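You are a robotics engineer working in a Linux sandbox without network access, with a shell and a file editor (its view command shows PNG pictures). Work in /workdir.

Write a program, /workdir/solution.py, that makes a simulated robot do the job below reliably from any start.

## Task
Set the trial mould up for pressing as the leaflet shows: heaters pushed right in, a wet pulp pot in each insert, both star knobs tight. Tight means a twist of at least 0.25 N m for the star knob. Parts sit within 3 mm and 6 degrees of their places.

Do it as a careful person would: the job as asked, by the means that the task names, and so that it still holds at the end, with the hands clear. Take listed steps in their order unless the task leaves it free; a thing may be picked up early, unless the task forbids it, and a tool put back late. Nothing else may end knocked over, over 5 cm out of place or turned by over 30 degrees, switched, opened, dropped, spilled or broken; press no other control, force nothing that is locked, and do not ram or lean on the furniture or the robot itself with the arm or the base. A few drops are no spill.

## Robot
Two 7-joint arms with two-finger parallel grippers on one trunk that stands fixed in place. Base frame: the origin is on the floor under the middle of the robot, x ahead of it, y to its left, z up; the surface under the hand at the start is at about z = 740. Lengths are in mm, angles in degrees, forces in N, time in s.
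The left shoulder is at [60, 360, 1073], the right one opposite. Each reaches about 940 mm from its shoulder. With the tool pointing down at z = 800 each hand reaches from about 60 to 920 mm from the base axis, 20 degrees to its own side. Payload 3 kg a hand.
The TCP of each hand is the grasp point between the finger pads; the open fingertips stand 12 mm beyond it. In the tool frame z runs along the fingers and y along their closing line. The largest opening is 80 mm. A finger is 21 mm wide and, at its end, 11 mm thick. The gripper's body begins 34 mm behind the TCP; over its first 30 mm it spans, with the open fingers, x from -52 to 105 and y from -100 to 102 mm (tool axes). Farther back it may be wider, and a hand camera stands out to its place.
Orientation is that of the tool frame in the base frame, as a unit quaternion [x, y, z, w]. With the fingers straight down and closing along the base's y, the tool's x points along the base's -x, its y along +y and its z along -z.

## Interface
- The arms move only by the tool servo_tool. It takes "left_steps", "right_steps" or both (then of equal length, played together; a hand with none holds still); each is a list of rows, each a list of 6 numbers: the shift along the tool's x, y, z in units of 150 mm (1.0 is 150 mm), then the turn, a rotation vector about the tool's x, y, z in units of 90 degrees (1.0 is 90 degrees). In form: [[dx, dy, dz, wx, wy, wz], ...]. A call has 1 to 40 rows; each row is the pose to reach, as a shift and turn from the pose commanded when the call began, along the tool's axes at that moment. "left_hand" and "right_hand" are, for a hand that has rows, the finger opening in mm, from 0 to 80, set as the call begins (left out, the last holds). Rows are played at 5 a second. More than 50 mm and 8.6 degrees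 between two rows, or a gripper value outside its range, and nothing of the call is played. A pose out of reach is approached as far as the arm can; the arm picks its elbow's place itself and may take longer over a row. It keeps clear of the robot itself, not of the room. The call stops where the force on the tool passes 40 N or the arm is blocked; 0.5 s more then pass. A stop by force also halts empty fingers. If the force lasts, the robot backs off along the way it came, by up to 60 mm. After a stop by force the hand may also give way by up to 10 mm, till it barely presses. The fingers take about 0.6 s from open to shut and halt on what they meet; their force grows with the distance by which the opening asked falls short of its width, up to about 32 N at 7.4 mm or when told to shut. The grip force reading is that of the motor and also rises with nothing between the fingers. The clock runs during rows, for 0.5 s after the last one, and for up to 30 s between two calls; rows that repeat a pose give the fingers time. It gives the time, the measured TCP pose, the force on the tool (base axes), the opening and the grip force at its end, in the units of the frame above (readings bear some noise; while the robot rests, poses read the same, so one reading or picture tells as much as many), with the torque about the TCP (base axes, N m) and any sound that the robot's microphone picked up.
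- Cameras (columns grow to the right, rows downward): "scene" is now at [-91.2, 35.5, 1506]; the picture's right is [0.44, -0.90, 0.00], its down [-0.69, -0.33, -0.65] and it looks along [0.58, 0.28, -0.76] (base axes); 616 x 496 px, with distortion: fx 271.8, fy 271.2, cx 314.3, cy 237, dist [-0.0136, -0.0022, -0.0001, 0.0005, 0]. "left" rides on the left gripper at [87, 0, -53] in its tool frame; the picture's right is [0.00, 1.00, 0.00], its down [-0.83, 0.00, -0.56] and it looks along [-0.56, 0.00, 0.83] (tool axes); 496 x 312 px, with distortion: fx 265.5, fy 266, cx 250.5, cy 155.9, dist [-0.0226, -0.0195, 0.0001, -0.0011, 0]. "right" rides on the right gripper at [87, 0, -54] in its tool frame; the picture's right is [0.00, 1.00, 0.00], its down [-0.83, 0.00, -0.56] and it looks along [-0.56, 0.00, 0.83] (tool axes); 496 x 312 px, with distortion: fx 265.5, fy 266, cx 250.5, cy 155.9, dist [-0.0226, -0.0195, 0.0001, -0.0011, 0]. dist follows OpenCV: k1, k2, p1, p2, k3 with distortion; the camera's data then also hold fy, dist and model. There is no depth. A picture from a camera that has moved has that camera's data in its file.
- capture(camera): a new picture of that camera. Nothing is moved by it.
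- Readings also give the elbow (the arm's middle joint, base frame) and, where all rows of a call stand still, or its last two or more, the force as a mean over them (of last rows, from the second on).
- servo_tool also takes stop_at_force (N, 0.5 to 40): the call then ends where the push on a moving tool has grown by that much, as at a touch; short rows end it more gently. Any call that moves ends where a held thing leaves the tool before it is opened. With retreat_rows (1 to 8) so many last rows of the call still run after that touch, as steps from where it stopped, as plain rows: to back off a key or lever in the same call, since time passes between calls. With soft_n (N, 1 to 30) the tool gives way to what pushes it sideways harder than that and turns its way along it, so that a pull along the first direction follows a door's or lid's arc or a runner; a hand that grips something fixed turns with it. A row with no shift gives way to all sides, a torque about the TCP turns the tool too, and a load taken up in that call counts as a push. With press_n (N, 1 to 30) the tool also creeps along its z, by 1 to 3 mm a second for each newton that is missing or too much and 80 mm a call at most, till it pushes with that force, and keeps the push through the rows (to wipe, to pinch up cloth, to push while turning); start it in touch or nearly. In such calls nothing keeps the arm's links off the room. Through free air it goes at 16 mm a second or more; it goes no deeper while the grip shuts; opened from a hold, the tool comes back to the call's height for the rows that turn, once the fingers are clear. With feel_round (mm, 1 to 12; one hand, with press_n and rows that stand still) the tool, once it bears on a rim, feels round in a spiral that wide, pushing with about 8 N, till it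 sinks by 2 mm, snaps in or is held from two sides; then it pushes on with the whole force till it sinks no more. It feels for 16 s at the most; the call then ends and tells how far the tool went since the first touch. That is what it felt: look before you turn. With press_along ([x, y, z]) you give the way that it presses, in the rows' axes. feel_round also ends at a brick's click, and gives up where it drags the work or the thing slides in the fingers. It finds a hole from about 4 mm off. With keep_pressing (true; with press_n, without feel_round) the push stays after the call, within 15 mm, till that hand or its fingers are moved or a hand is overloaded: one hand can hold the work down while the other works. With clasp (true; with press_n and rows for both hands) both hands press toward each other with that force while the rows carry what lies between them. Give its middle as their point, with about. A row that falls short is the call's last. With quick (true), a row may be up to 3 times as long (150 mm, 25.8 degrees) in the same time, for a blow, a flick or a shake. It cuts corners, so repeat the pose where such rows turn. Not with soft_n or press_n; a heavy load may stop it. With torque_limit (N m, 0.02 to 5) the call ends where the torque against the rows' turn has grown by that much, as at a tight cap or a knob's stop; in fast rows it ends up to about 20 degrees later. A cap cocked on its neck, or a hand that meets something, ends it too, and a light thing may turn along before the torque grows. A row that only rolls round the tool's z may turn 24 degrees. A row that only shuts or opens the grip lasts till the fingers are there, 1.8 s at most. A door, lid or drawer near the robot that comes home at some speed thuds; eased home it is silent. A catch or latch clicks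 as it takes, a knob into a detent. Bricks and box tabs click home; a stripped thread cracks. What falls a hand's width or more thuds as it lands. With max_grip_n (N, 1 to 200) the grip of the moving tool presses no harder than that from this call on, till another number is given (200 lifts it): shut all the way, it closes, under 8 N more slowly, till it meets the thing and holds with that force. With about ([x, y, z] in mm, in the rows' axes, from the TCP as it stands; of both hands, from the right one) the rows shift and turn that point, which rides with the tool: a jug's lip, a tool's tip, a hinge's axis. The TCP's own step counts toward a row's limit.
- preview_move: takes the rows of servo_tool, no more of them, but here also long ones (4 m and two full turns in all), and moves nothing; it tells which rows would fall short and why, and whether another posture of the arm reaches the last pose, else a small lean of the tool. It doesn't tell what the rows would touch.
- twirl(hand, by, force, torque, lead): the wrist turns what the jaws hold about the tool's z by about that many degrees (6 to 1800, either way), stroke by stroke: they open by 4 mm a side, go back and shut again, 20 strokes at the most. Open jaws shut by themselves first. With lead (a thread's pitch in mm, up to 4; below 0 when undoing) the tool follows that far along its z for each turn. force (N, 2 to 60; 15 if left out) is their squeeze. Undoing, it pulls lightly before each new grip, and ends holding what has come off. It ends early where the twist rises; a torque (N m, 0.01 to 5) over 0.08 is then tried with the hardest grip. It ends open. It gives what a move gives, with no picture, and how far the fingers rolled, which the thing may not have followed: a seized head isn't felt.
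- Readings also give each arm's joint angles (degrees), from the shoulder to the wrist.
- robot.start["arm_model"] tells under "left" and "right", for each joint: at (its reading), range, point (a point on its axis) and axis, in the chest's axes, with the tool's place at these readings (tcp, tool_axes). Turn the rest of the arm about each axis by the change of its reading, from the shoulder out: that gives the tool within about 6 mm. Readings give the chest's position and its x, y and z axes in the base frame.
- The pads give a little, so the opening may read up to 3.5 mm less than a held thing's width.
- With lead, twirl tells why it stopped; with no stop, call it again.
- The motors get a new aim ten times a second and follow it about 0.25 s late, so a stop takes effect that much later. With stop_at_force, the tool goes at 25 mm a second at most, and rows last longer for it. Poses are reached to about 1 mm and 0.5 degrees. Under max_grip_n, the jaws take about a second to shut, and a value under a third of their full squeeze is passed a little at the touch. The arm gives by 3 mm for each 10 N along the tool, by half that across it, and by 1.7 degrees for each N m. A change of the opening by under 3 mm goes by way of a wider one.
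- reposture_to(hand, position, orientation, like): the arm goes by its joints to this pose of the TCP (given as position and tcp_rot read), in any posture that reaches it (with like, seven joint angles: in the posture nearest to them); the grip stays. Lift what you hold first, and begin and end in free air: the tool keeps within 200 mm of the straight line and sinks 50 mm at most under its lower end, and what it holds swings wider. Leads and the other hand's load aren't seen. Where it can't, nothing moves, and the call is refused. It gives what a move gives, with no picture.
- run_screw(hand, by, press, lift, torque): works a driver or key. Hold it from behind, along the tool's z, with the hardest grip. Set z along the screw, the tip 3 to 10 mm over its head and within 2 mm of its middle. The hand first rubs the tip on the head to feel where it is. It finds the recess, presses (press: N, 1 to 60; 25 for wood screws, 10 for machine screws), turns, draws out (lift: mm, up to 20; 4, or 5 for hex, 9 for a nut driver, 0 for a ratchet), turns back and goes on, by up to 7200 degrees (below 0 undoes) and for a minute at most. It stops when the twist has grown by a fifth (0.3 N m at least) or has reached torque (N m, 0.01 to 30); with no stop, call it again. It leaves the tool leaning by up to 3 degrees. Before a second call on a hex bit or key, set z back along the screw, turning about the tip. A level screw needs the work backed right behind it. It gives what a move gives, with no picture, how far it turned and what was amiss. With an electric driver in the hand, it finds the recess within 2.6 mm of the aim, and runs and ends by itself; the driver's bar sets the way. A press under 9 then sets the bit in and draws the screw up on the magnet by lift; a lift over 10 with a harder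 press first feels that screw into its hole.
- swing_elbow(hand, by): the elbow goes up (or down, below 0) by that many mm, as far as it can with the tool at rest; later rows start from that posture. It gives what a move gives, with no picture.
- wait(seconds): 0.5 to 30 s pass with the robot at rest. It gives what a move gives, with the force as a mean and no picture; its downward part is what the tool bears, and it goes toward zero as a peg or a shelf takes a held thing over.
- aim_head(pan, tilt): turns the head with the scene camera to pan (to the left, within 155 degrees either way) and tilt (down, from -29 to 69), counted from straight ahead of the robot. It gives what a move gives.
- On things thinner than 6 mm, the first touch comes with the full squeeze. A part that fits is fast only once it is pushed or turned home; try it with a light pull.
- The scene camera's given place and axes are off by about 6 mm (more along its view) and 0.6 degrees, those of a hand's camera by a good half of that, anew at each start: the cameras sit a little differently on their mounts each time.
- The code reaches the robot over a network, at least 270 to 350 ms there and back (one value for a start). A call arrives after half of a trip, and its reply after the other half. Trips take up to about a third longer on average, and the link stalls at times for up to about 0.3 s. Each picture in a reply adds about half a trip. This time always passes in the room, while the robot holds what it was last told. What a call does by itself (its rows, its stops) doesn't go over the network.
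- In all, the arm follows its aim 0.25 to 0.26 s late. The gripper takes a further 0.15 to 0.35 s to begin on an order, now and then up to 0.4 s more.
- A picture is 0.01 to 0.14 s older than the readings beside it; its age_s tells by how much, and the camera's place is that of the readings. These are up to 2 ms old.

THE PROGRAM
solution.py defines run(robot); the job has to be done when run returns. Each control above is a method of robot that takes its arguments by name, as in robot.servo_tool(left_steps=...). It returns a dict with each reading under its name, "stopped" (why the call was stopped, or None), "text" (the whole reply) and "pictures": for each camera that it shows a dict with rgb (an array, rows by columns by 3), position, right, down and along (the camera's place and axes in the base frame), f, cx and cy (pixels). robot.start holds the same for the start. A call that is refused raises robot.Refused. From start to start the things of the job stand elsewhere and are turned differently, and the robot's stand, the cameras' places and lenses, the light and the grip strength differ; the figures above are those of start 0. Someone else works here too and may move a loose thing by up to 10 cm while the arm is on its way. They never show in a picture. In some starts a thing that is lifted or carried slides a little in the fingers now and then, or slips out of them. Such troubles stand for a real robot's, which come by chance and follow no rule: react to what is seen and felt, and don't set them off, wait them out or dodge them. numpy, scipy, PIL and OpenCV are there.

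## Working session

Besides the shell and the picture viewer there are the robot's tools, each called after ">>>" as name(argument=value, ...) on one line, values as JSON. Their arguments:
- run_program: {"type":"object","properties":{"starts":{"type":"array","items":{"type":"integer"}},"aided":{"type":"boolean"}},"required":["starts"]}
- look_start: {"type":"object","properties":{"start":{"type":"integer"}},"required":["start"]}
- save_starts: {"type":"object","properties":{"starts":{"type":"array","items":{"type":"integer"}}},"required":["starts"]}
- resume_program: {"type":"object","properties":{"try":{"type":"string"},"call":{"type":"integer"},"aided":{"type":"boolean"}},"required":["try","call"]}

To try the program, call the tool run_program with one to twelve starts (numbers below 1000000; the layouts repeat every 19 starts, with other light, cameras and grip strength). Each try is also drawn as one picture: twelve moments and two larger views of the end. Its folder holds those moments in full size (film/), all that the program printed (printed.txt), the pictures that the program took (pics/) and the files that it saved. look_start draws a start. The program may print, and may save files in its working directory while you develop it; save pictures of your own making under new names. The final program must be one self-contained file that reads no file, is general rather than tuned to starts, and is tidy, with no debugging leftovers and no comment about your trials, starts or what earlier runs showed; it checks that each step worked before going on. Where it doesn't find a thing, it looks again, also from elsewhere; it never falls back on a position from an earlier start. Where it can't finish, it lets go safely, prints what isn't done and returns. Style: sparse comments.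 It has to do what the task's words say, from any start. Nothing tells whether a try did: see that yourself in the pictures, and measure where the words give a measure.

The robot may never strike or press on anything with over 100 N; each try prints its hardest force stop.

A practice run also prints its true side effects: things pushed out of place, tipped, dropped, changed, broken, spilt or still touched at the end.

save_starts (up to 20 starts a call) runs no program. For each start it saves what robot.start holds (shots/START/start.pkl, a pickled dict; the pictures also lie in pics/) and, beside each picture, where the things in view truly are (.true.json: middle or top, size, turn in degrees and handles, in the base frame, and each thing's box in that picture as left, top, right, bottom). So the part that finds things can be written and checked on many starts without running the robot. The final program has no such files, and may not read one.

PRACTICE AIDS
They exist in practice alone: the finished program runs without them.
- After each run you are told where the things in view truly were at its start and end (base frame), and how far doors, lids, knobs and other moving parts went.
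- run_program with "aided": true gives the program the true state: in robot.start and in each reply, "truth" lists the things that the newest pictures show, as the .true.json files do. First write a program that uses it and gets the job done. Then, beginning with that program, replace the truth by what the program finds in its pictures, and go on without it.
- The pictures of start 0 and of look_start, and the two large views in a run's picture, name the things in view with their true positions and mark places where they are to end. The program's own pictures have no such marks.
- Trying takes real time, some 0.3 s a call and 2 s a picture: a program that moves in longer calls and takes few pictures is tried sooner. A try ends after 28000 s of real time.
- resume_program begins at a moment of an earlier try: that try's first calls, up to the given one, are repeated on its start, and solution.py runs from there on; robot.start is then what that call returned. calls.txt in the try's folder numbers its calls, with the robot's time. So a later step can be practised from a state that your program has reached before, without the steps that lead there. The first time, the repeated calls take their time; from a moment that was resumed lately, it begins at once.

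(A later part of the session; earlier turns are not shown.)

>>> run_program(starts=[19,20,21,22,23,24,25,26,28,29], aided=true)

```text
start 19: the program ran to its end; ended at 13 s after 12 calls; force stops 0; side effects: none; picture: runs/019_start19/film.png
truly, at the start (base frame, mm): cartridge heater middle [463.0, 112.0, 764.0], turned -87.0 degrees; cavity insert middle [333.0, 572.0, 760.0], turned 122.0 degrees; wet pulp pot middle [496.0, 511.0, 756.0], turned 90.0 degrees; cartridge heater middle [466.0, 55.0, 764.0], turned -87.0 degrees; cavity insert middle [416.0, 480.0, 760.0], turned -67.0 degrees; wet pulp pot middle [544.0, 593.0, 756.0], turned -66.0 degrees; cartridge heater middle [469.0, -3.0, 764.0], turned -87.0 degrees; cavity insert middle [381.0, 656.0, 760.0], turned -101.0 degrees; wet pulp pot middle [495.0, 688.0, 756.0], turned -79.0 degrees; heat sensor middle [548.0, 97.0, 759.0], turned 91.0 degrees; punch plate middle [697.0, 591.0, 760.0], turned -90.0 degrees; stop sleeve middle [603.0, 134.0, 758.0], turned -39.0 degrees; stop sleeve middle [359.0, 182.0, 758.0], turned -174.0 degrees; star knob middle [748.0, -56.0, 749.0], turned 158.0 degrees; star knob middle [571.0, -83.0, 749.0], turned 114.0 degrees; white sensor block middle [445.0, -110.0, 749.0], turned -90.0 degrees
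truly, at the end (base frame, mm): cartridge heater middle [463.0, 112.0, 764.0], turned -87.0 degrees; cavity insert middle [333.0, 572.0, 760.0], turned 122.0 degrees; wet pulp pot middle [496.0, 511.0, 756.0], turned 90.0 degrees; cartridge heater middle [466.0, 55.0, 764.0], turned -87.0 degrees; cavity insert middle [416.0, 480.0, 760.0], turned -67.0 degrees; wet pulp pot middle [544.0, 593.0, 756.0], turned -66.0 degrees; cartridge heater middle [469.0, -3.0, 764.0], turned -87.0 degrees; cavity insert middle [381.0, 656.0, 760.0], turned -101.0 degrees; wet pulp pot middle [495.0, 688.0, 756.0], turned -79.0 degrees; heat sensor middle [548.0, 97.0, 759.0], turned 91.0 degrees; punch plate middle [697.0, 591.0, 760.0], turned -90.0 degrees; stop sleeve middle [603.0, 134.0, 758.0], turned -39.0 degrees; stop sleeve middle [359.0, 182.0, 758.0], turned -174.0 degrees; star knob middle [571.0, -83.0, 749.0], turned 114.0 degrees; white heater cradle middle [469.0, 55.0, 752.0], turned -87.0 degrees; white sensor block middle [445.0, -110.0, 749.0], turned -90.0 degrees

start 20: the program ran to its end; ended at 14 s after 12 calls; force stops 0; side effects: none; picture: runs/019_start20/film.png
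truly, at the start (base frame, mm): cartridge heater middle [536.0, -7.0, 764.0], turned -55.0 degrees; cavity insert middle [461.0, 432.0, 760.0], turned -23.0 degrees; wet pulp pot middle [475.0, 312.0, 756.0], turned -50.0 degrees; cartridge heater middle [569.0, -55.0, 764.0], turned -55.0 degrees; cavity insert middle [460.0, 507.0, 760.0], turned -90.0 degrees; wet pulp pot middle [571.0, 420.0, 756.0], turned -58.0 degrees; cartridge heater middle [603.0, -102.0, 764.0], turned -55.0 degrees; cavity insert middle [431.0, 596.0, 760.0], turned -33.0 degrees; wet pulp pot middle [552.0, 627.0, 756.0], turned -67.0 degrees; heat sensor middle [432.0, 161.0, 759.0], turned 98.0 degrees; punch plate middle [630.0, 637.0, 758.0], turned -82.0 degrees; stop sleeve middle [494.0, 167.0, 758.0], turned 18.0 degrees; stop sleeve middle [741.0, -95.0, 758.0], turned 96.0 degrees; star knob middle [574.0, -259.0, 749.0], turned -144.0 degrees; star knob middle [827.0, -118.0, 749.0], turned -69.0 degrees; mould base middle [605.0, 200.0, 794.0], turned -90.0 degrees
truly, at the end (base frame, mm): cartridge heater middle [536.0, -7.0, 764.0], turned -55.0 degrees; cavity insert middle [461.0, 432.0, 760.0], turned -23.0 degrees; wet pulp pot middle [475.0, 312.0, 756.0], turned -50.0 degrees; cartridge heater middle [569.0, -55.0, 764.0], turned -55.0 degrees; cavity insert middle [460.0, 507.0, 760.0], turned -90.0 degrees; wet pulp pot middle [571.0, 420.0, 756.0], turned -58.0 degrees; cartridge heater middle [603.0, -102.0, 764.0], turned -55.0 degrees; cavity insert middle [431.0, 596.0, 760.0], turned -33.0 degrees; wet pulp pot middle [552.0, 627.0, 756.0], turned -67.0 degrees; heat sensor middle [432.0, 161.0, 759.0], turned 98.0 degrees; punch plate middle [630.0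, 637.0, 758.0], turned -82.0 degrees; stop sleeve middle [494.0, 167.0, 758.0], turned 18.0 degrees; stop sleeve middle [741.0, -95.0, 758.0], turned 96.0 degrees; star knob middle [574.0, -259.0, 749.0], turned -144.0 degrees; star knob middle [827.0, -118.0, 749.0], turned -69.0 degrees; white heater cradle middle [571.0, -52.0, 752.0], turned -55.0 degrees

start 21: the program ran to its end; ended at 14 s after 12 calls; force stops 0; side effects: none; picture: runs/019_start21/film.png
truly, at the start (base frame, mm): cartridge heater middle [482.0, -78.0, 764.0], turned -96.0 degrees; cavity insert middle [491.0, 305.0, 760.0], turned 119.0 degrees; wet pulp pot middle [465.0, 191.0, 756.0], turned 164.0 degrees; cartridge heater middle [476.0, -135.0, 764.0], turned -96.0 degrees; cavity insert middle [443.0, 507.0, 760.0], turned 170.0 degrees; wet pulp pot middle [569.0, 461.0, 756.0], turned -20.0 degrees; cartridge heater middle [470.0, -193.0, 764.0], turned -96.0 degrees; cavity insert middle [480.0, 597.0, 760.0], turned 169.0 degrees; wet pulp pot middle [601.0, 576.0, 756.0], turned -80.0 degrees; heat sensor middle [733.0, -219.0, 759.0], turned 54.0 degrees; punch plate middle [746.0, 459.0, 763.0], turned 86.0 degrees; stop sleeve middle [459.0, -318.0, 758.0], turned 75.0 degrees; stop sleeve middle [648.0, -73.0, 758.0], turned 118.0 degrees; star knob middle [635.0, -363.0, 749.0], turned -147.0 degrees; star knob middle [766.0, -272.0, 749.0], turned -149.0 degrees; white sensor block middle [495.0, -260.0, 749.0], turned -90.0 degrees
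truly, at the end (base frame, mm): cartridge heater middle [482.0, -78.0, 764.0], turned -96.0 degrees; cavity insert middle [491.0, 305.0, 760.0], turned 119.0 degrees; wet pulp pot middle [465.0, 191.0, 756.0], turned 164.0 degrees; cartridge heater middle [476.0, -135.0, 764.0], turned -96.0 degrees; cavity insert middle [443.0, 507.0, 760.0], turned 170.0 degrees; wet pulp pot middle [569.0, 461.0, 756.0], turned -20.0 degrees; cartridge heater middle [470.0, -193.0, 764.0], turned -96.0 degrees; cavity insert middle [480.0, 597.0, 760.0], turned 169.0 degrees; wet pulp pot middle [601.0, 576.0, 756.0], turned -80.0 degrees; heat sensor middle [733.0, -219.0, 759.0], turned 54.0 degrees; punch plate middle [746.0, 459.0, 763.0], turned 86.0 degrees; stop sleeve middle [459.0, -318.0, 758.0], turned 75.0 degrees; stop sleeve middle [648.0, -73.0, 758.0], turned 118.0 degrees; star knob middle [635.0, -363.0, 749.0], turned -147.0 degrees; star knob middle [766.0, -272.0, 749.0], turned -149.0 degrees; white heater cradle middle [479.0, -135.0, 752.0], turned -96.0 degrees

start 22: the program ran to its end; ended at 14 s after 12 calls; force stops 0; side effects: none; picture: runs/019_start22/film.png
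truly, at the start (base frame, mm): cartridge heater middle [483.0, -67.0, 764.0], turned -78.0 degrees; cavity insert middle [481.0, 272.0, 760.0], turned -104.0 degrees; wet pulp pot middle [582.0, 384.0, 756.0], turned -113.0 degrees; cartridge heater middle [495.0, -124.0, 764.0], turned -78.0 degrees; cavity insert middle [446.0, 394.0, 760.0], turned -72.0 degrees; wet pulp pot middle [559.0, 462.0, 756.0], turned -91.0 degrees; cartridge heater middle [507.0, -180.0, 764.0], turned -78.0 degrees; cavity insert middle [421.0, 474.0, 760.0], turned -80.0 degrees; wet pulp pot middle [547.0, 538.0, 756.0], turned -68.0 degrees; heat sensor middle [743.0, -175.0, 759.0], turned 164.0 degrees; punch plate middle [640.0, 647.0, 760.0], turned -10.0 degrees; stop sleeve middle [519.0, 13.0, 758.0], turned -99.0 degrees; stop sleeve middle [393.0, -63.0, 758.0], turned -131.0 degrees; star knob middle [625.0, -294.0, 749.0], turned -106.0 degrees; star knob middle [671.0, -103.0, 749.0], turned -169.0 degrees; mould base middle [605.0, 150.0, 794.0], turned -90.0 degrees
truly, at the end (base frame, mm): cartridge heater middle [483.0, -67.0, 764.0], turned -78.0 degrees; cavity insert middle [481.0, 272.0, 760.0], turned -104.0 degrees; wet pulp pot middle [582.0, 384.0, 756.0], turned -113.0 degrees; cartridge heater middle [495.0, -124.0, 764.0], turned -78.0 degrees; cavity insert middle [446.0, 394.0, 760.0], turned -72.0 degrees; wet pulp pot middle [559.0, 462.0, 756.0], turned -91.0 degrees; cartridge heater middle [507.0, -180.0, 764.0], turned -78.0 degrees; cavity insert middle [421.0, 474.0, 760.0], turned -80.0 degrees; wet pulp pot middle [547.0, 538.0, 756.0], turned -68.0 degrees; heat sensor middle [743.0, -175.0, 759.0], turned 164.0 degrees; punch plate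 middle [640.0, 647.0, 760.0], turned -10.0 degrees; stop sleeve middle [519.0, 13.0, 758.0], turned -99.0 degrees; stop sleeve middle [393.0, -63.0, 758.0], turned -131.0 degrees; star knob middle [625.0, -294.0, 749.0], turned -106.0 degrees; star knob middle [671.0, -103.0, 749.0], turned -169.0 degrees; white heater cradle middle [498.0, -122.0, 752.0], turned -78.0 degrees

start 23: the program ran to its end; ended at 14 s after 12 calls; force stops 0; side effects: none; picture: runs/019_start23/film.png
truly, at the start (base frame, mm): cartridge heater middle [334.0, -52.0, 764.0], turned -91.0 degrees; cavity insert middle [377.0, 169.0, 760.0], turned -6.0 degrees; wet pulp pot middle [455.0, 282.0, 756.0], turned 93.0 degrees; cartridge heater middle [333.0, -110.0, 764.0], turned -91.0 degrees; cavity insert middle [347.0, 388.0, 760.0], turned 98.0 degrees; wet pulp pot middle [421.0, 483.0, 756.0], turned -14.0 degrees; cartridge heater middle [332.0, -168.0, 764.0], turned -91.0 degrees; cavity insert middle [301.0, 504.0, 760.0], turned 98.0 degrees; wet pulp pot middle [416.0, 564.0, 756.0], turned 102.0 degrees; heat sensor middle [311.0, -315.0, 759.0], turned 165.0 degrees; punch plate middle [634.0, 348.0, 760.0], turned 95.0 degrees; stop sleeve middle [545.0, -125.0, 758.0], turned 19.0 degrees; stop sleeve middle [627.0, 60.0, 758.0], turned -86.0 degrees; star knob middle [482.0, -271.0, 749.0], turned 137.0 degrees; star knob middle [654.0, -217.0, 749.0], turned -7.0 degrees; white sensor block middle [395.0, -310.0, 749.0], turned -90.0 degrees
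truly, at the end (base frame, mm): cartridge heater middle [334.0, -52.0, 764.0], turned -91.0 degrees; cavity insert middle [377.0, 169.0, 760.0], turned -6.0 degrees; wet pulp pot middle [455.0, 282.0, 756.0], turned 93.0 degrees; cartridge heater middle [333.0, -110.0, 764.0], turned -91.0 degrees; cavity insert middle [347.0, 388.0, 760.0], turned 98.0 degrees; wet pulp pot middle [421.0, 483.0, 756.0], turned -14.0 degrees; cartridge heater middle [332.0, -168.0, 764.0], turned -91.0 degrees; cavity insert middle [301.0, 504.0, 760.0], turned 98.0 degrees; wet pulp pot middle [416.0, 564.0, 756.0], turned 102.0 degrees; heat sensor middle [311.0, -315.0, 759.0], turned 165.0 degrees; punch plate middle [634.0, 348.0, 760.0], turned 95.0 degrees; stop sleeve middle [545.0, -125.0, 758.0], turned 19.0 degrees; stop sleeve middle [627.0, 60.0, 758.0], turned -86.0 degrees; star knob middle [482.0, -271.0, 749.0], turned 137.0 degrees; star knob middle [654.0, -217.0, 749.0], turned -7.0 degrees; mould base middle [505.0, 100.0, 794.0], turned -90.0 degrees

start 24: the program ran to its end; ended at 15 s after 12 calls; force stops 0; side effects: none; picture: runs/019_start24/film.png
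truly, at the start (base frame, mm): cartridge heater middle [423.0, 38.0, 764.0], turned -100.0 degrees; cavity insert middle [411.0, 327.0, 760.0], turned 149.0 degrees; wet pulp pot middle [488.0, 440.0, 756.0], turned -82.0 degrees; cartridge heater middle [413.0, -19.0, 764.0], turned -100.0 degrees; cavity insert middle [394.0, 446.0, 760.0], turned 118.0 degrees; wet pulp pot middle [564.0, 476.0, 756.0], turned -116.0 degrees; cartridge heater middle [403.0, -76.0, 764.0], turned -100.0 degrees; cavity insert middle [381.0, 635.0, 760.0], turned -178.0 degrees; wet pulp pot middle [578.0, 602.0, 756.0], turned 9.0 degrees; heat sensor middle [672.0, 97.0, 759.0], turned 75.0 degrees; punch plate middle [707.0, 523.0, 759.0], turned 80.0 degrees; stop sleeve middle [518.0, 70.0, 758.0], turned 26.0 degrees; stop sleeve middle [380.0, 170.0, 758.0], turned 42.0 degrees; star knob middle [615.0, -71.0, 749.0], turned 93.0 degrees; star knob middle [659.0, -144.0, 749.0], turned 132.0 degrees; mould base middle [555.0, 250.0, 794.0], turned -90.0 degrees
truly, at the end (base frame, mm): cartridge heater middle [423.0, 38.0, 764.0], turned -100.0 degrees; cavity insert middle [411.0, 327.0, 760.0], turned 149.0 degrees; wet pulp pot middle [488.0, 440.0, 756.0], turned -82.0 degrees; cartridge heater middle [413.0, -19.0, 764.0], turned -100.0 degrees; cavity insert middle [394.0, 446.0, 760.0], turned 118.0 degrees; wet pulp pot middle [564.0, 476.0, 756.0], turned -116.0 degrees; cartridge heater middle [403.0, -76.0, 764.0], turned -100.0 degrees; cavity insert middle [381.0, 635.0, 760.0], turned -178.0 degrees; wet pulp pot middle [578.0, 602.0, 756.0], turned 9.0 degrees; punch plate middle [707.0, 523.0, 759.0], turned 80.0 degrees; stop sleeve middle [518.0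, 70.0, 758.0], turned 26.0 degrees; stop sleeve middle [380.0, 170.0, 758.0], turned 42.0 degrees; star knob middle [615.0, -71.0, 749.0], turned 93.0 degrees; star knob middle [659.0, -144.0, 749.0], turned 132.0 degrees; white heater cradle middle [416.0, -19.0, 752.0], turned -100.0 degrees; white sensor block middle [445.0, -160.0, 749.0], turned -90.0 degrees

start 25: the program ran to its end; ended at 13 s after 12 calls; force stops 0; side effects: none; picture: runs/019_start25/film.png
truly, at the start (base frame, mm): cartridge heater middle [444.0, 146.0, 764.0], turned -76.0 degrees; cavity insert middle [419.0, 540.0, 760.0], turned -98.0 degrees; wet pulp pot middle [496.0, 412.0, 756.0], turned 144.0 degrees; cartridge heater middle [457.0, 89.0, 764.0], turned -76.0 degrees; cavity insert middle [478.0, 690.0, 760.0], turned 175.0 degrees; wet pulp pot middle [578.0, 707.0, 756.0], turned 32.0 degrees; cartridge heater middle [471.0, 33.0, 764.0], turned -76.0 degrees; cavity insert middle [425.0, 789.0, 760.0], turned -55.0 degrees; wet pulp pot middle [612.0, 794.0, 756.0], turned 64.0 degrees; heat sensor middle [758.0, -111.0, 759.0], turned -64.0 degrees; punch plate middle [721.0, 687.0, 767.0], turned -86.0 degrees; stop sleeve middle [788.0, 339.0, 758.0], turned 169.0 degrees; stop sleeve middle [472.0, -159.0, 758.0], turned -33.0 degrees; star knob middle [644.0, -19.0, 749.0], turned 81.0 degrees; star knob middle [748.0, 42.0, 749.0], turned 50.0 degrees; mould base middle [605.0, 350.0, 794.0], turned -90.0 degrees
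truly, at the end (base frame, mm): cartridge heater middle [444.0, 146.0, 764.0], turned -76.0 degrees; cavity insert middle [419.0, 540.0, 760.0], turned -98.0 degrees; wet pulp pot middle [496.0, 412.0, 756.0], turned 144.0 degrees; cartridge heater middle [457.0, 89.0, 764.0], turned -76.0 degrees; cavity insert middle [478.0, 690.0, 760.0], turned 175.0 degrees; wet pulp pot middle [578.0, 707.0, 756.0], turned 32.0 degrees; cartridge heater middle [471.0, 33.0, 764.0], turned -76.0 degrees; cavity insert middle [425.0, 789.0, 760.0], turned -55.0 degrees; wet pulp pot middle [612.0, 794.0, 756.0], turned 64.0 degrees; heat sensor middle [758.0, -111.0, 759.0], turned -64.0 degrees; punch plate middle [721.0, 687.0, 767.0], turned -86.0 degrees; stop sleeve middle [788.0, 339.0, 758.0], turned 169.0 degrees; stop sleeve middle [472.0, -159.0, 758.0], turned -33.0 degrees; star knob middle [644.0, -19.0, 749.0], turned 81.0 degrees; white heater cradle middle [460.0, 91.0, 752.0], turned -76.0 degrees; white sensor block middle [495.0, -60.0, 749.0], turned -90.0 degrees

start 26: the program ran to its end; ended at 14 s after 12 calls; force stops 0; side effects: none; picture: runs/019_start26/film.png
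truly, at the start (base frame, mm): cartridge heater middle [416.0, -25.0, 764.0], turned -94.0 degrees; cavity insert middle [366.0, 368.0, 760.0], turned -52.0 degrees; wet pulp pot middle [482.0, 402.0, 756.0], turned -38.0 degrees; cartridge heater middle [412.0, -83.0, 764.0], turned -94.0 degrees; cavity insert middle [317.0, 496.0, 760.0], turned 169.0 degrees; wet pulp pot middle [484.0, 518.0, 756.0], turned -130.0 degrees; cartridge heater middle [408.0, -141.0, 764.0], turned -94.0 degrees; cavity insert middle [328.0, 665.0, 760.0], turned 110.0 degrees; wet pulp pot middle [455.0, 651.0, 756.0], turned 34.0 degrees; heat sensor middle [518.0, -148.0, 759.0], turned -56.0 degrees; punch plate middle [648.0, 469.0, 760.0], turned -90.0 degrees; stop sleeve middle [354.0, 213.0, 758.0], turned 177.0 degrees; stop sleeve middle [318.0, 49.0, 758.0], turned 36.0 degrees; star knob middle [464.0, -240.0, 749.0], turned 122.0 degrees; star knob middle [574.0, -266.0, 749.0], turned -178.0 degrees; mould base middle [505.0, 200.0, 794.0], turned -90.0 degrees
truly, at the end (base frame, mm): cartridge heater middle [416.0, -25.0, 764.0], turned -94.0 degrees; cavity insert middle [366.0, 368.0, 760.0], turned -52.0 degrees; wet pulp pot middle [482.0, 402.0, 756.0], turned -38.0 degrees; cartridge heater middle [412.0, -83.0, 764.0], turned -94.0 degrees; cavity insert middle [317.0, 496.0, 760.0], turned 169.0 degrees; wet pulp pot middle [484.0, 518.0, 756.0], turned -130.0 degrees; cartridge heater middle [408.0, -141.0, 764.0], turned -94.0 degrees; cavity insert middle [328.0, 665.0, 760.0], turned 110.0 degrees; wet pulp pot middle [455.0, 651.0, 756.0], turned 34.0 degrees; heat sensor middle [518.0, -148.0, 759.0], turned -56.0 degrees; punch plate middle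 [648.0, 469.0, 760.0], turned -90.0 degrees; stop sleeve middle [354.0, 213.0, 758.0], turned 177.0 degrees; stop sleeve middle [318.0, 49.0, 758.0], turned 36.0 degrees; star knob middle [464.0, -240.0, 749.0], turned 122.0 degrees; star knob middle [574.0, -266.0, 749.0], turned -178.0 degrees; white heater cradle middle [415.0, -83.0, 752.0], turned -94.0 degrees

start 28: the program ran to its end; ended at 13 s after 12 calls; force stops 0; side effects: none; picture: runs/019_start28/film.png
truly, at the start (base frame, mm): cartridge heater middle [549.0, -43.0, 764.0], turned -86.0 degrees; cavity insert middle [531.0, 310.0, 760.0], turned 82.0 degrees; wet pulp pot middle [572.0, 430.0, 756.0], turned -100.0 degrees; cartridge heater middle [553.0, -101.0, 764.0], turned -86.0 degrees; cavity insert middle [484.0, 413.0, 760.0], turned 42.0 degrees; wet pulp pot middle [488.0, 564.0, 756.0], turned -85.0 degrees; cartridge heater middle [558.0, -158.0, 764.0], turned -86.0 degrees; cavity insert middle [547.0, 645.0, 760.0], turned -67.0 degrees; wet pulp pot middle [703.0, 647.0, 756.0], turned -169.0 degrees; heat sensor middle [651.0, -158.0, 759.0], turned -158.0 degrees; punch plate middle [759.0, 432.0, 763.0], turned -177.0 degrees; stop sleeve middle [470.0, 88.0, 758.0], turned 81.0 degrees; stop sleeve middle [790.0, 217.0, 758.0], turned -113.0 degrees; star knob middle [709.0, -281.0, 749.0], turned -38.0 degrees; star knob middle [833.0, -241.0, 749.0], turned -69.0 degrees; white sensor block middle [545.0, -260.0, 749.0], turned -90.0 degrees
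truly, at the end (base frame, mm): cartridge heater middle [549.0, -43.0, 764.0], turned -86.0 degrees; cavity insert middle [531.0, 310.0, 760.0], turned 82.0 degrees; wet pulp pot middle [572.0, 430.0, 756.0], turned -100.0 degrees; cartridge heater middle [553.0, -101.0, 764.0], turned -86.0 degrees; cavity insert middle [484.0, 413.0, 760.0], turned 42.0 degrees; wet pulp pot middle [488.0, 564.0, 756.0], turned -85.0 degrees; cartridge heater middle [558.0, -158.0, 764.0], turned -86.0 degrees; cavity insert middle [547.0, 645.0, 760.0], turned -67.0 degrees; wet pulp pot middle [703.0, 647.0, 756.0], turned -169.0 degrees; heat sensor middle [651.0, -158.0, 759.0], turned -158.0 degrees; punch plate middle [759.0, 432.0, 763.0], turned -177.0 degrees; stop sleeve middle [470.0, 88.0, 758.0], turned 81.0 degrees; star knob middle [709.0, -281.0, 749.0], turned -38.0 degrees; star knob middle [833.0, -241.0, 749.0], turned -69.0 degrees; white heater cradle middle [556.0, -100.0, 752.0], turned -86.0 degrees; mould base middle [655.0, 150.0, 794.0], turned -90.0 degrees

start 29: the program ran to its end; ended at 14 s after 12 calls; force stops 0; side effects: none; picture: runs/019_start29/film.png
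truly, at the start (base frame, mm): cartridge heater middle [552.0, 24.0, 764.0], turned -97.0 degrees; cavity insert middle [468.0, 440.0, 760.0], turned 98.0 degrees; wet pulp pot middle [608.0, 485.0, 756.0], turned -79.0 degrees; cartridge heater middle [545.0, -33.0, 764.0], turned -97.0 degrees; cavity insert middle [424.0, 544.0, 760.0], turned -50.0 degrees; wet pulp pot middle [575.0, 572.0, 756.0], turned 178.0 degrees; cartridge heater middle [538.0, -91.0, 764.0], turned -97.0 degrees; cavity insert middle [451.0, 687.0, 760.0], turned -158.0 degrees; wet pulp pot middle [539.0, 671.0, 756.0], turned 57.0 degrees; heat sensor middle [493.0, 127.0, 759.0], turned -41.0 degrees; punch plate middle [749.0, 576.0, 763.0], turned -5.0 degrees; stop sleeve middle [709.0, -179.0, 758.0], turned -174.0 degrees; stop sleeve middle [695.0, 109.0, 758.0], turned -159.0 degrees; star knob middle [576.0, -166.0, 749.0], turned 124.0 degrees; star knob middle [650.0, -57.0, 749.0], turned -9.0 degrees; white heater cradle middle [548.0, -33.0, 752.0], turned -97.0 degrees
truly, at the end (base frame, mm): cartridge heater middle [552.0, 24.0, 764.0], turned -97.0 degrees; cavity insert middle [468.0, 440.0, 760.0], turned 98.0 degrees; wet pulp pot middle [608.0, 485.0, 756.0], turned -79.0 degrees; cartridge heater middle [545.0, -33.0, 764.0], turned -97.0 degrees; cavity insert middle [424.0, 544.0, 760.0], turned -50.0 degrees; wet pulp pot middle [575.0, 572.0, 756.0], turned 178.0 degrees; cartridge heater middle [538.0, -91.0, 764.0], turned -97.0 degrees; cavity insert middle [451.0, 687.0, 760.0], turned -158.0 degrees; wet pulp pot middle [539.0, 671.0, 756.0], turned 57.0 degrees; heat sensor middle [493.0, 127.0, 759.0], turned -41.0 degrees; punch plate middle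 [749.0, 576.0, 763.0], turned -5.0 degrees; stop sleeve middle [709.0, -179.0, 758.0], turned -174.0 degrees; star knob middle [576.0, -166.0, 749.0], turned 124.0 degrees; white heater cradle middle [548.0, -33.0, 752.0], turned -97.0 degrees; white sensor block middle [495.0, -160.0, 749.0], turned -90.0 degrees; mould base middle [605.0, 250.0, 794.0], turned -90.0 degrees
```

```bash
cd /workdir; ls; ls dev runs | head -100; cat dev/lib1.py; cat dev/vis0.py
```

```text
dev
pics
runs
shots
solution.py
src
start0
tmp
dev:
ex1.py
ex10.py
ex11.py
ex12.py
ex13.py
ex14.py
ex15.py
ex16.py
ex2.py
ex3.py
ex4.py
ex5.py
ex6.py
ex7.py
ex8.py
ex9.py
lib0.py
lib1.py
mont.py
pr.py
vis0.py

runs:
002_start1
003_start8
004_start8
005_start27
005_start8
006_start8
007_start8
008_start8
009_start8
010_start8
011_start27
011_start8
012_start27
013_start27
014_start27
015_start27
016_start27
017_start27
018_start27
018_start46
018_start65
018_start8
019_start19
019_start20
019_start21
019_start22
019_start23
019_start24
019_start25
019_start26
019_start28
019_start29
import numpy as np, cv2, pickle, json
from scipy.spatial.transform import Rotation as Rot
np.set_printoptions(precision=1,suppress=True,linewidth=200)
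CAM_P=np.array([87.,0,-53.5]); 
def rz(d): return Rot.from_euler('z',d,degrees=True).as_matrix()
def ry(d): return Rot.from_euler('y',d,degrees=True).as_matrix()
def rx(d): return Rot.from_euler('x',d,degrees=True).as_matrix()
DOWN=np.diag([-1.,1,-1])
def ori(yaw=0,pitch=0): return rz(yaw)@ry(-pitch)@DOWN   # pitch>0: fingers lean forward
class Bot:
    def __init__(s,robot):
        s.r=robot; s.last=robot.start; s.cmd={h:s.read(h) for h in('left','right')}; s.n={'left':1,'right':1}
    def read(s,h):
        return np.array(s.last[h+'_position'],float),Rot.from_quat(s.last[h+'_tcp_rot']).as_matrix()
    def show(s,h,tag):
        r=s.last; p,R=s.cmd[h]
        print(f"{r['clock']:.1f} {tag} {h} cmd",p,'d',s.read(h)[0]-p,Rot.from_matrix(s.read(h)[1]@R.T).as_rotvec(degrees=True),'F',r[h+'_contact_force'],'T',r[h+'_wrist_torque'],'w',r[h+'_gripper_width'],r[h+'_gripper_force'],[l[:150] for l in r['text'].split('\n') if not l.startswith(('left_','right_','chest','head','clock','left joints','right joints'))] or '')
    def move(s,h,p=None,R=None,d=None,step=45,astep=8,grip=None,hold=0,tag='',filt=True,**k):
        p0,R0=s.cmd[h]
        if R is None: R=R0
        p=p0.copy() if p is None else np.array(p,float)
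        if d is not None: p=p+d
        dd=R0.T@(p-p0); w=Rot.from_matrix(R0.T@R).as_rotvec(degrees=True)
        n=int(max(1,np.ceil(np.linalg.norm(dd)/step),np.ceil(np.linalg.norm(w)/astep)))
        rows=[list(np.r_[dd*i/n/150,w*i/n/90]) for i in list(range(1,n+1))+[n]*hold]
        if grip is not None: k[h+'_hand']=grip
        r=s.last=s.r.servo_tool(**{h+'_steps':rows},**k)
        s.cmd[h]=(p,R); s.show(h,tag)
        q=s.read(h)[0]
        if r['stopped'] or 'press_n' in k or np.linalg.norm(q-p)>8: s.cmd[h]=(q,R if np.linalg.norm(w)<1 else s.read(h)[1]); s.n[h]=1
        elif filt and np.linalg.norm(dd)>3: s.n[h]+=1; s.cmd[h]=(p+(q-p)/s.n[h],R)
        return r
    def wait(s,h,t=0.5,tag='wait'):
        s.last=s.r.wait(seconds=t); s.show(h,tag)
    def look(s,h,target,dist,yaw,pitch):
        R=ori(yaw,pitch); al=R@np.array([-0.563,0,0.826])
        p=np.array(target,float)-al*dist-R@CAM_P
        return p,R
    def snap(s,c,name):
        r=s.r.capture(camera=c); pic=r['pictures'][c]
        cv2.imwrite(name+'.png',pic['rgb'][:,:,::-1])
        r['readings']={k:v for k,v in s.last.items() if k not in('pictures','text','arm_model')}; r['cmd']=dict(s.cmd)
        pickle.dump(r,open(name+'.pkl','wb'))
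        return r
    def truth(s,r,name):
        t=[(t['centre'],t['yaw'],t['tilt']) for t in r.get('truth',[]) if t['name']==name]; print('   TRUE',name,t); return t
    def rep(s,h,p,R,tag='rep'):
        s.last=s.r.reposture_to(hand=h,position=[float(a) for a in p],orientation=[float(a) for a in Rot.from_matrix(R).as_quat()],like=s.last[h+'_joint angles'] if h+'_joint angles' in s.last else s.last[h+'_joints'])
        s.cmd[h]=(np.array(p,float),R); s.n[h]=20; s.show(h,tag)
def V(*a): return np.array(a,float)
import numpy as np, cv2, pickle
from scipy.spatial.transform import Rotation as Rot
from scipy.optimize import least_squares
np.set_printoptions(precision=2,suppress=True,linewidth=200)
class View:
    def __init__(s,pic):
        s.rgb=pic['rgb']; s.R=np.c_[pic['right'],pic['down'],pic['along']]
        u,_,v=np.linalg.svd(s.R); s.R=u@v
        s.p=np.array(pic['position'],float)
        s.K=np.array([[pic['f'],0,pic['cx']],[0,pic['fy'],pic['cy']],[0,0,1]]); s.d=np.array(pic['dist'],float)
        s.im=cv2.GaussianBlur(s.rgb.astype(np.float32),(0,0),0.5)
    def project(s,P,R=None,p=None):
        R=s.R if R is None else R; p=s.p if p is None else p
        Q=(np.asarray(P,float)-p)@R; z=np.maximum(Q[...,2],1); x=Q[...,0]/z; y=Q[...,1]/z
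        k1,k2,p1,p2,k3=s.d; r2=np.minimum(x*x+y*y,2.5); g=1+r2*(k1+r2*(k2+r2*k3))
        return np.stack([s.K[0,0]*(x*g+2*p1*x*y+p2*(r2+2*x*x))+s.K[0,2], s.K[1,1]*(y*g+p1*(r2+2*y*y)+2*p2*x*y)+s.K[1,2]],-1)
    def sample(s,uv,im=None):
        im=s.im if im is None else im
        uv=uv.astype(np.float32)
        return cv2.remap(im,uv[...,0],uv[...,1],cv2.INTER_CUBIC,borderMode=cv2.BORDER_REPLICATE)
    def plane(s,o,ax,ay,w,h,res):
        X,Y=np.meshgrid(np.arange(-w,w+1e-6,res),np.arange(-h,h+1e-6,res))
        P=np.array(o,float)+X[...,None]*np.array(ax)+Y[...,None]*np.array(ay)
        return np.clip(s.sample(s.project(P),s.rgb.astype(np.float32)),0,255).astype(np.uint8)
    def edges(s,P,T,r):
        uv=s.project(P); t=s.project(P+0.2*T)-uv; t/=np.linalg.norm(t,axis=1,keepdims=True)+1e-9
        n=np.c_[-t[:,1],t[:,0]]; k=np.arange(-r-1,r+1.01,0.25)
        pr=sum(s.sample(uv[:,None]+k[None,:,None]*n[:,None]+o*t[:,None]) for o in(-.7,0,.7))/3
        g=np.linalg.norm(pr[:,4:]-pr[:,:-4],axis=2); k=k[2:-2]
        pk=(g[:,1:-1]>=g[:,:-2])&(g[:,1:-1]>g[:,2:])
        sc=g[:,1:-1]*pk*np.exp(-.5*(k[1:-1]/r)**2); i=sc.argmax(1)+1; a=np.arange(len(P))
        den=g[a,i-1]-2*g[a,i]+g[a,i+1]
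        off=k[i]+0.25*0.5*(g[a,i-1]-g[a,i+1])/np.minimum(den,-1e-6)
        H,W=s.rgb.shape[:2]
        ok=(sc.max(1)>6)&(uv[:,0]>3)&(uv[:,0]<W-4)&(uv[:,1]>3)&(uv[:,1]<H-4)
        return uv+off[:,None]*n,n,ok
def circ(c,r,n,ax=(1,0,0),ay=(0,1,0)):
    a=np.arange(n)*2*np.pi/n; ax=np.array(ax,float); ay=np.array(ay,float)
    return np.array(c,float)+r*(np.cos(a)[:,None]*ax+np.sin(a)[:,None]*ay), -np.sin(a)[:,None]*ax+np.cos(a)[:,None]*ay
def line(a,b,n):
    a=np.array(a,float);b=np.array(b,float); t=(np.arange(n)+.5)/n
    return a+t[:,None]*(b-a), np.tile((b-a)/np.linalg.norm(b-a),(n,1))
def cat(L): return np.vstack([l[0] for l in L]),np.vstack([l[1] for l in L])
def load(f):
    r=pickle.load(open(f,'rb')); v=View(list(r['pictures'].values())[0]); v.r=r; return v
def draw(v,P,s=3,col=(255,0,0),im=None):
    if im is None: im=cv2.resize(v.rgb,None,fx=s,fy=s,interpolation=cv2.INTER_CUBIC)
    for u in v.project(P): cv2.circle(im,tuple(np.round(((u+.5)*s-.5)*16).astype(int).tolist()),16,col,-1,cv2.LINE_AA,4)
    return im
```

```bash
cd /workdir; cat dev/ex16.py; cat dev/mont.py; cat dev/pr.py; ls runs/019_start19 runs/019_start19/pics; cat shots/0/pics/000_scene.true.json | head -120
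```

```text
import numpy as np, cv2, pickle
from scipy.spatial.transform import Rotation as Rot
def ori(yaw,pitch=0): return Rot.from_euler('ZY',[yaw,-pitch],degrees=True).as_matrix()@np.diag([-1.,1,-1])
def run(robot):
    last=robot.start; out=[]
    def go(T,grip):
        nonlocal last
        D={}
        for h,(p,R) in T.items():
            p0=np.array(last[h+'_position']); R0=Rot.from_quat(last[h+'_tcp_rot']).as_matrix()
            D[h]=(R0.T@(p-p0),Rot.from_matrix(R0.T@R).as_rotvec(degrees=True))
        n=int(max(max(np.linalg.norm(d)/45,np.linalg.norm(w)/8) for d,w in D.values()))+1
        k={h+'_steps':[list(np.r_[d*i/n/150,w*i/n/90]) for i in list(range(1,n+1))+[n,n]] for h,(d,w) in D.items()}
        last=robot.servo_tool(**k,left_hand=grip,right_hand=grip)
    def snap(h):
        r=robot.capture(camera=h)
        out.append(dict(hand=h,pic=r['pictures'][h],truth=r.get('truth'),read={k:v for k,v in last.items() if k not in('pictures','text','truth','arm_model')}))
    for (x,pitch,y,g) in ((330,-30,-250,80),(520,-18,-250,10),(520,-18,50,10),(330,-30,50,40)):
        R=ori(0,pitch)
        go({h:(np.array([x,y+o,1070.])-R@[87,0,-53.5],R) for h,o in(('left',600),('right',0))},g)
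        for h in('left','right'): snap(h)
    pickle.dump(out,open('survey.pkl','wb'))
import cv2,numpy as np,sys
def mont(files,out,s=1.6,cols=2,flip=True,labels=True):
    ims=[]
    for f in files:
        im=cv2.imread(f) if isinstance(f,str) else f
        if flip and im.shape[0]==312: im=im[::-1,::-1]
        im=cv2.resize(im,None,fx=s,fy=s,interpolation=cv2.INTER_CUBIC)
        if labels and isinstance(f,str): cv2.putText(im,f.split('/')[-1],(5,im.shape[0]-8),0,0.55,(0,255,255),1)
        ims.append(im)
    H=max(i.shape[0] for i in ims); W=max(i.shape[1] for i in ims)
    rows=(len(ims)+cols-1)//cols
    M=np.zeros((rows*H,cols*W,3),np.uint8)
    for k,im in enumerate(ims): M[k//cols*H:k//cols*H+im.shape[0],k%cols*W:k%cols*W+im.shape[1]]=im
    cv2.imwrite(out,M)
if __name__=='__main__':
    mont(sys.argv[4:],sys.argv[1],float(sys.argv[2]),int(sys.argv[3]))
import re,sys
allv=len(sys.argv)>2
for l in open(sys.argv[1]+'/printed.txt'):
    l=re.sub(r"'stops so far[^']*',? ?",'',l.rstrip())
    if not allv and re.match(r'[\d.]+  (left|right)',l) and 'stopped' not in l and 'heard' not in l: continue
    print(re.sub(r'\s+',' ',l)[:330])
runs/019_start19:
calls.txt
film
film.png
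pics
printed.txt
solution.py
survey.pkl

runs/019_start19/pics:
000_left.json
000_left.png
000_right.json
000_right.png
000_scene.json
000_scene.png
002_left.json
002_left.png
003_right.json
003_right.png
006_left.json
006_left.png
007_right.json
007_right.png
009_left.json
009_left.png
010_right.json
010_right.png
013_left.json
013_left.png
014_right.json
014_right.png
{"time_s": 0.0, "things": [{"name": "cartridge heater", "centre": [463.0, 113.0, 764.0], "size": [18.0, 18.0, 96.0], "yaw": -87.0, "tilt": 90, "foot_top_z": [754.0, 774.0], "box": [360, 247, 372, 271]}, {"name": "cavity insert", "centre": [333.0, 572.0, 760.0], "size": [52.0, 52.0, 40.0], "yaw": 122.0, "tilt": 0, "foot_top_z": [740.0, 780.0], "box": [224, 231, 241, 248]}, {"name": "wet pulp pot", "centre": [496.0, 511.0, 756.0], "size": [48.0, 48.0, 32.0], "yaw": 90.0, "tilt": 0, "foot_top_z": [740.0, 772.0], "box": [264, 209, 277, 222]}, {"name": "cartridge heater", "centre": [466.0, 55.0, 764.0], "size": [18.0, 18.0, 96.0], "yaw": -87.0, "tilt": 90, "foot_top_z": [754.0, 774.0], "box": [378, 252, 389, 276]}, {"name": "cavity insert", "centre": [416.0, 480.0, 760.0], "size": [52.0, 52.0, 40.0], "yaw": -67.0, "tilt": 0, "foot_top_z": [740.0, 780.0], "box": [259, 224, 275, 241]}, {"name": "wet pulp pot", "centre": [544.0, 593.0, 756.0], "size": [48.0, 48.0, 32.0], "yaw": -65.0, "tilt": 0, "foot_top_z": [740.0, 772.0], "box": [254, 196, 265, 207]}, {"name": "cartridge heater", "centre": [469.0, -3.0, 764.0], "size": [18.0, 18.0, 96.0], "yaw": -87.0, "tilt": 90, "foot_top_z": [754.0, 774.0], "box": [395, 258, 406, 283]}, {"name": "cavity insert", "centre": [381.0, 657.0, 760.0], "size": [52.0, 52.0, 40.0], "yaw": -101.0, "tilt": 0, "foot_top_z": [740.0, 780.0], "box": [214, 214, 230, 232]}, {"name": "wet pulp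 pot", "centre": [494.0, 688.0, 756.0], "size": [48.0, 48.0, 32.0], "yaw": -79.0, "tilt": 0, "foot_top_z": [740.0, 772.0], "box": [227, 196, 239, 208]}, {"name": "heat sensor", "centre": [548.0, 98.0, 759.0], "size": [15.0, 15.0, 38.0], "yaw": 91.0, "tilt": 0, "foot_top_z": [740.0, 778.0], "box": [377, 238, 382, 247]}, {"name": "punch plate", "centre": [697.0, 592.0, 760.0], "size": [252.0, 48.0, 39.0], "yaw": -90.0, "tilt": 0, "foot_top_z": [740.0, 779.0], "box": [252, 169, 308, 190]}, {"name": "stop sleeve", "centre": [603.0, 135.0, 758.0], "size": [25.0, 25.0, 36.0], "yaw": -39.0, "tilt": 0, "foot_top_z": [740.0, 776.0], "box": [370, 224, 378, 235]}, {"name": "stop sleeve", "centre": [359.0, 182.0, 758.0], "size": [25.0, 25.0, 36.0], "yaw": -174.0, "tilt": 0, "foot_top_z": [740.0, 776.0], "box": [331, 269, 340, 282]}, {"name": "star knob", "centre": [748.0, -55.0, 749.0], "size": [37.0, 37.0, 17.0], "yaw": 158.0, "tilt": 0, "foot_top_z": [740.0, 757.0], "box": [427, 217, 438, 226]}, {"name": "star knob", "centre": [571.0, -83.0, 749.0], "size": [37.0, 37.0, 17.0], "yaw": 114.0, "tilt": 0, "foot_top_z": [740.0, 757.0], "box": [425, 253, 437, 262]}, {"name": "white sensor block", "centre": [445.0, -110.0, 749.0], "size": [40.0, 40.0, 18.0], "yaw": -90.0, "tilt": 0, "foot_top_z": [740.0, 758.0], "box": [423, 282, 440, 299]}]}
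```

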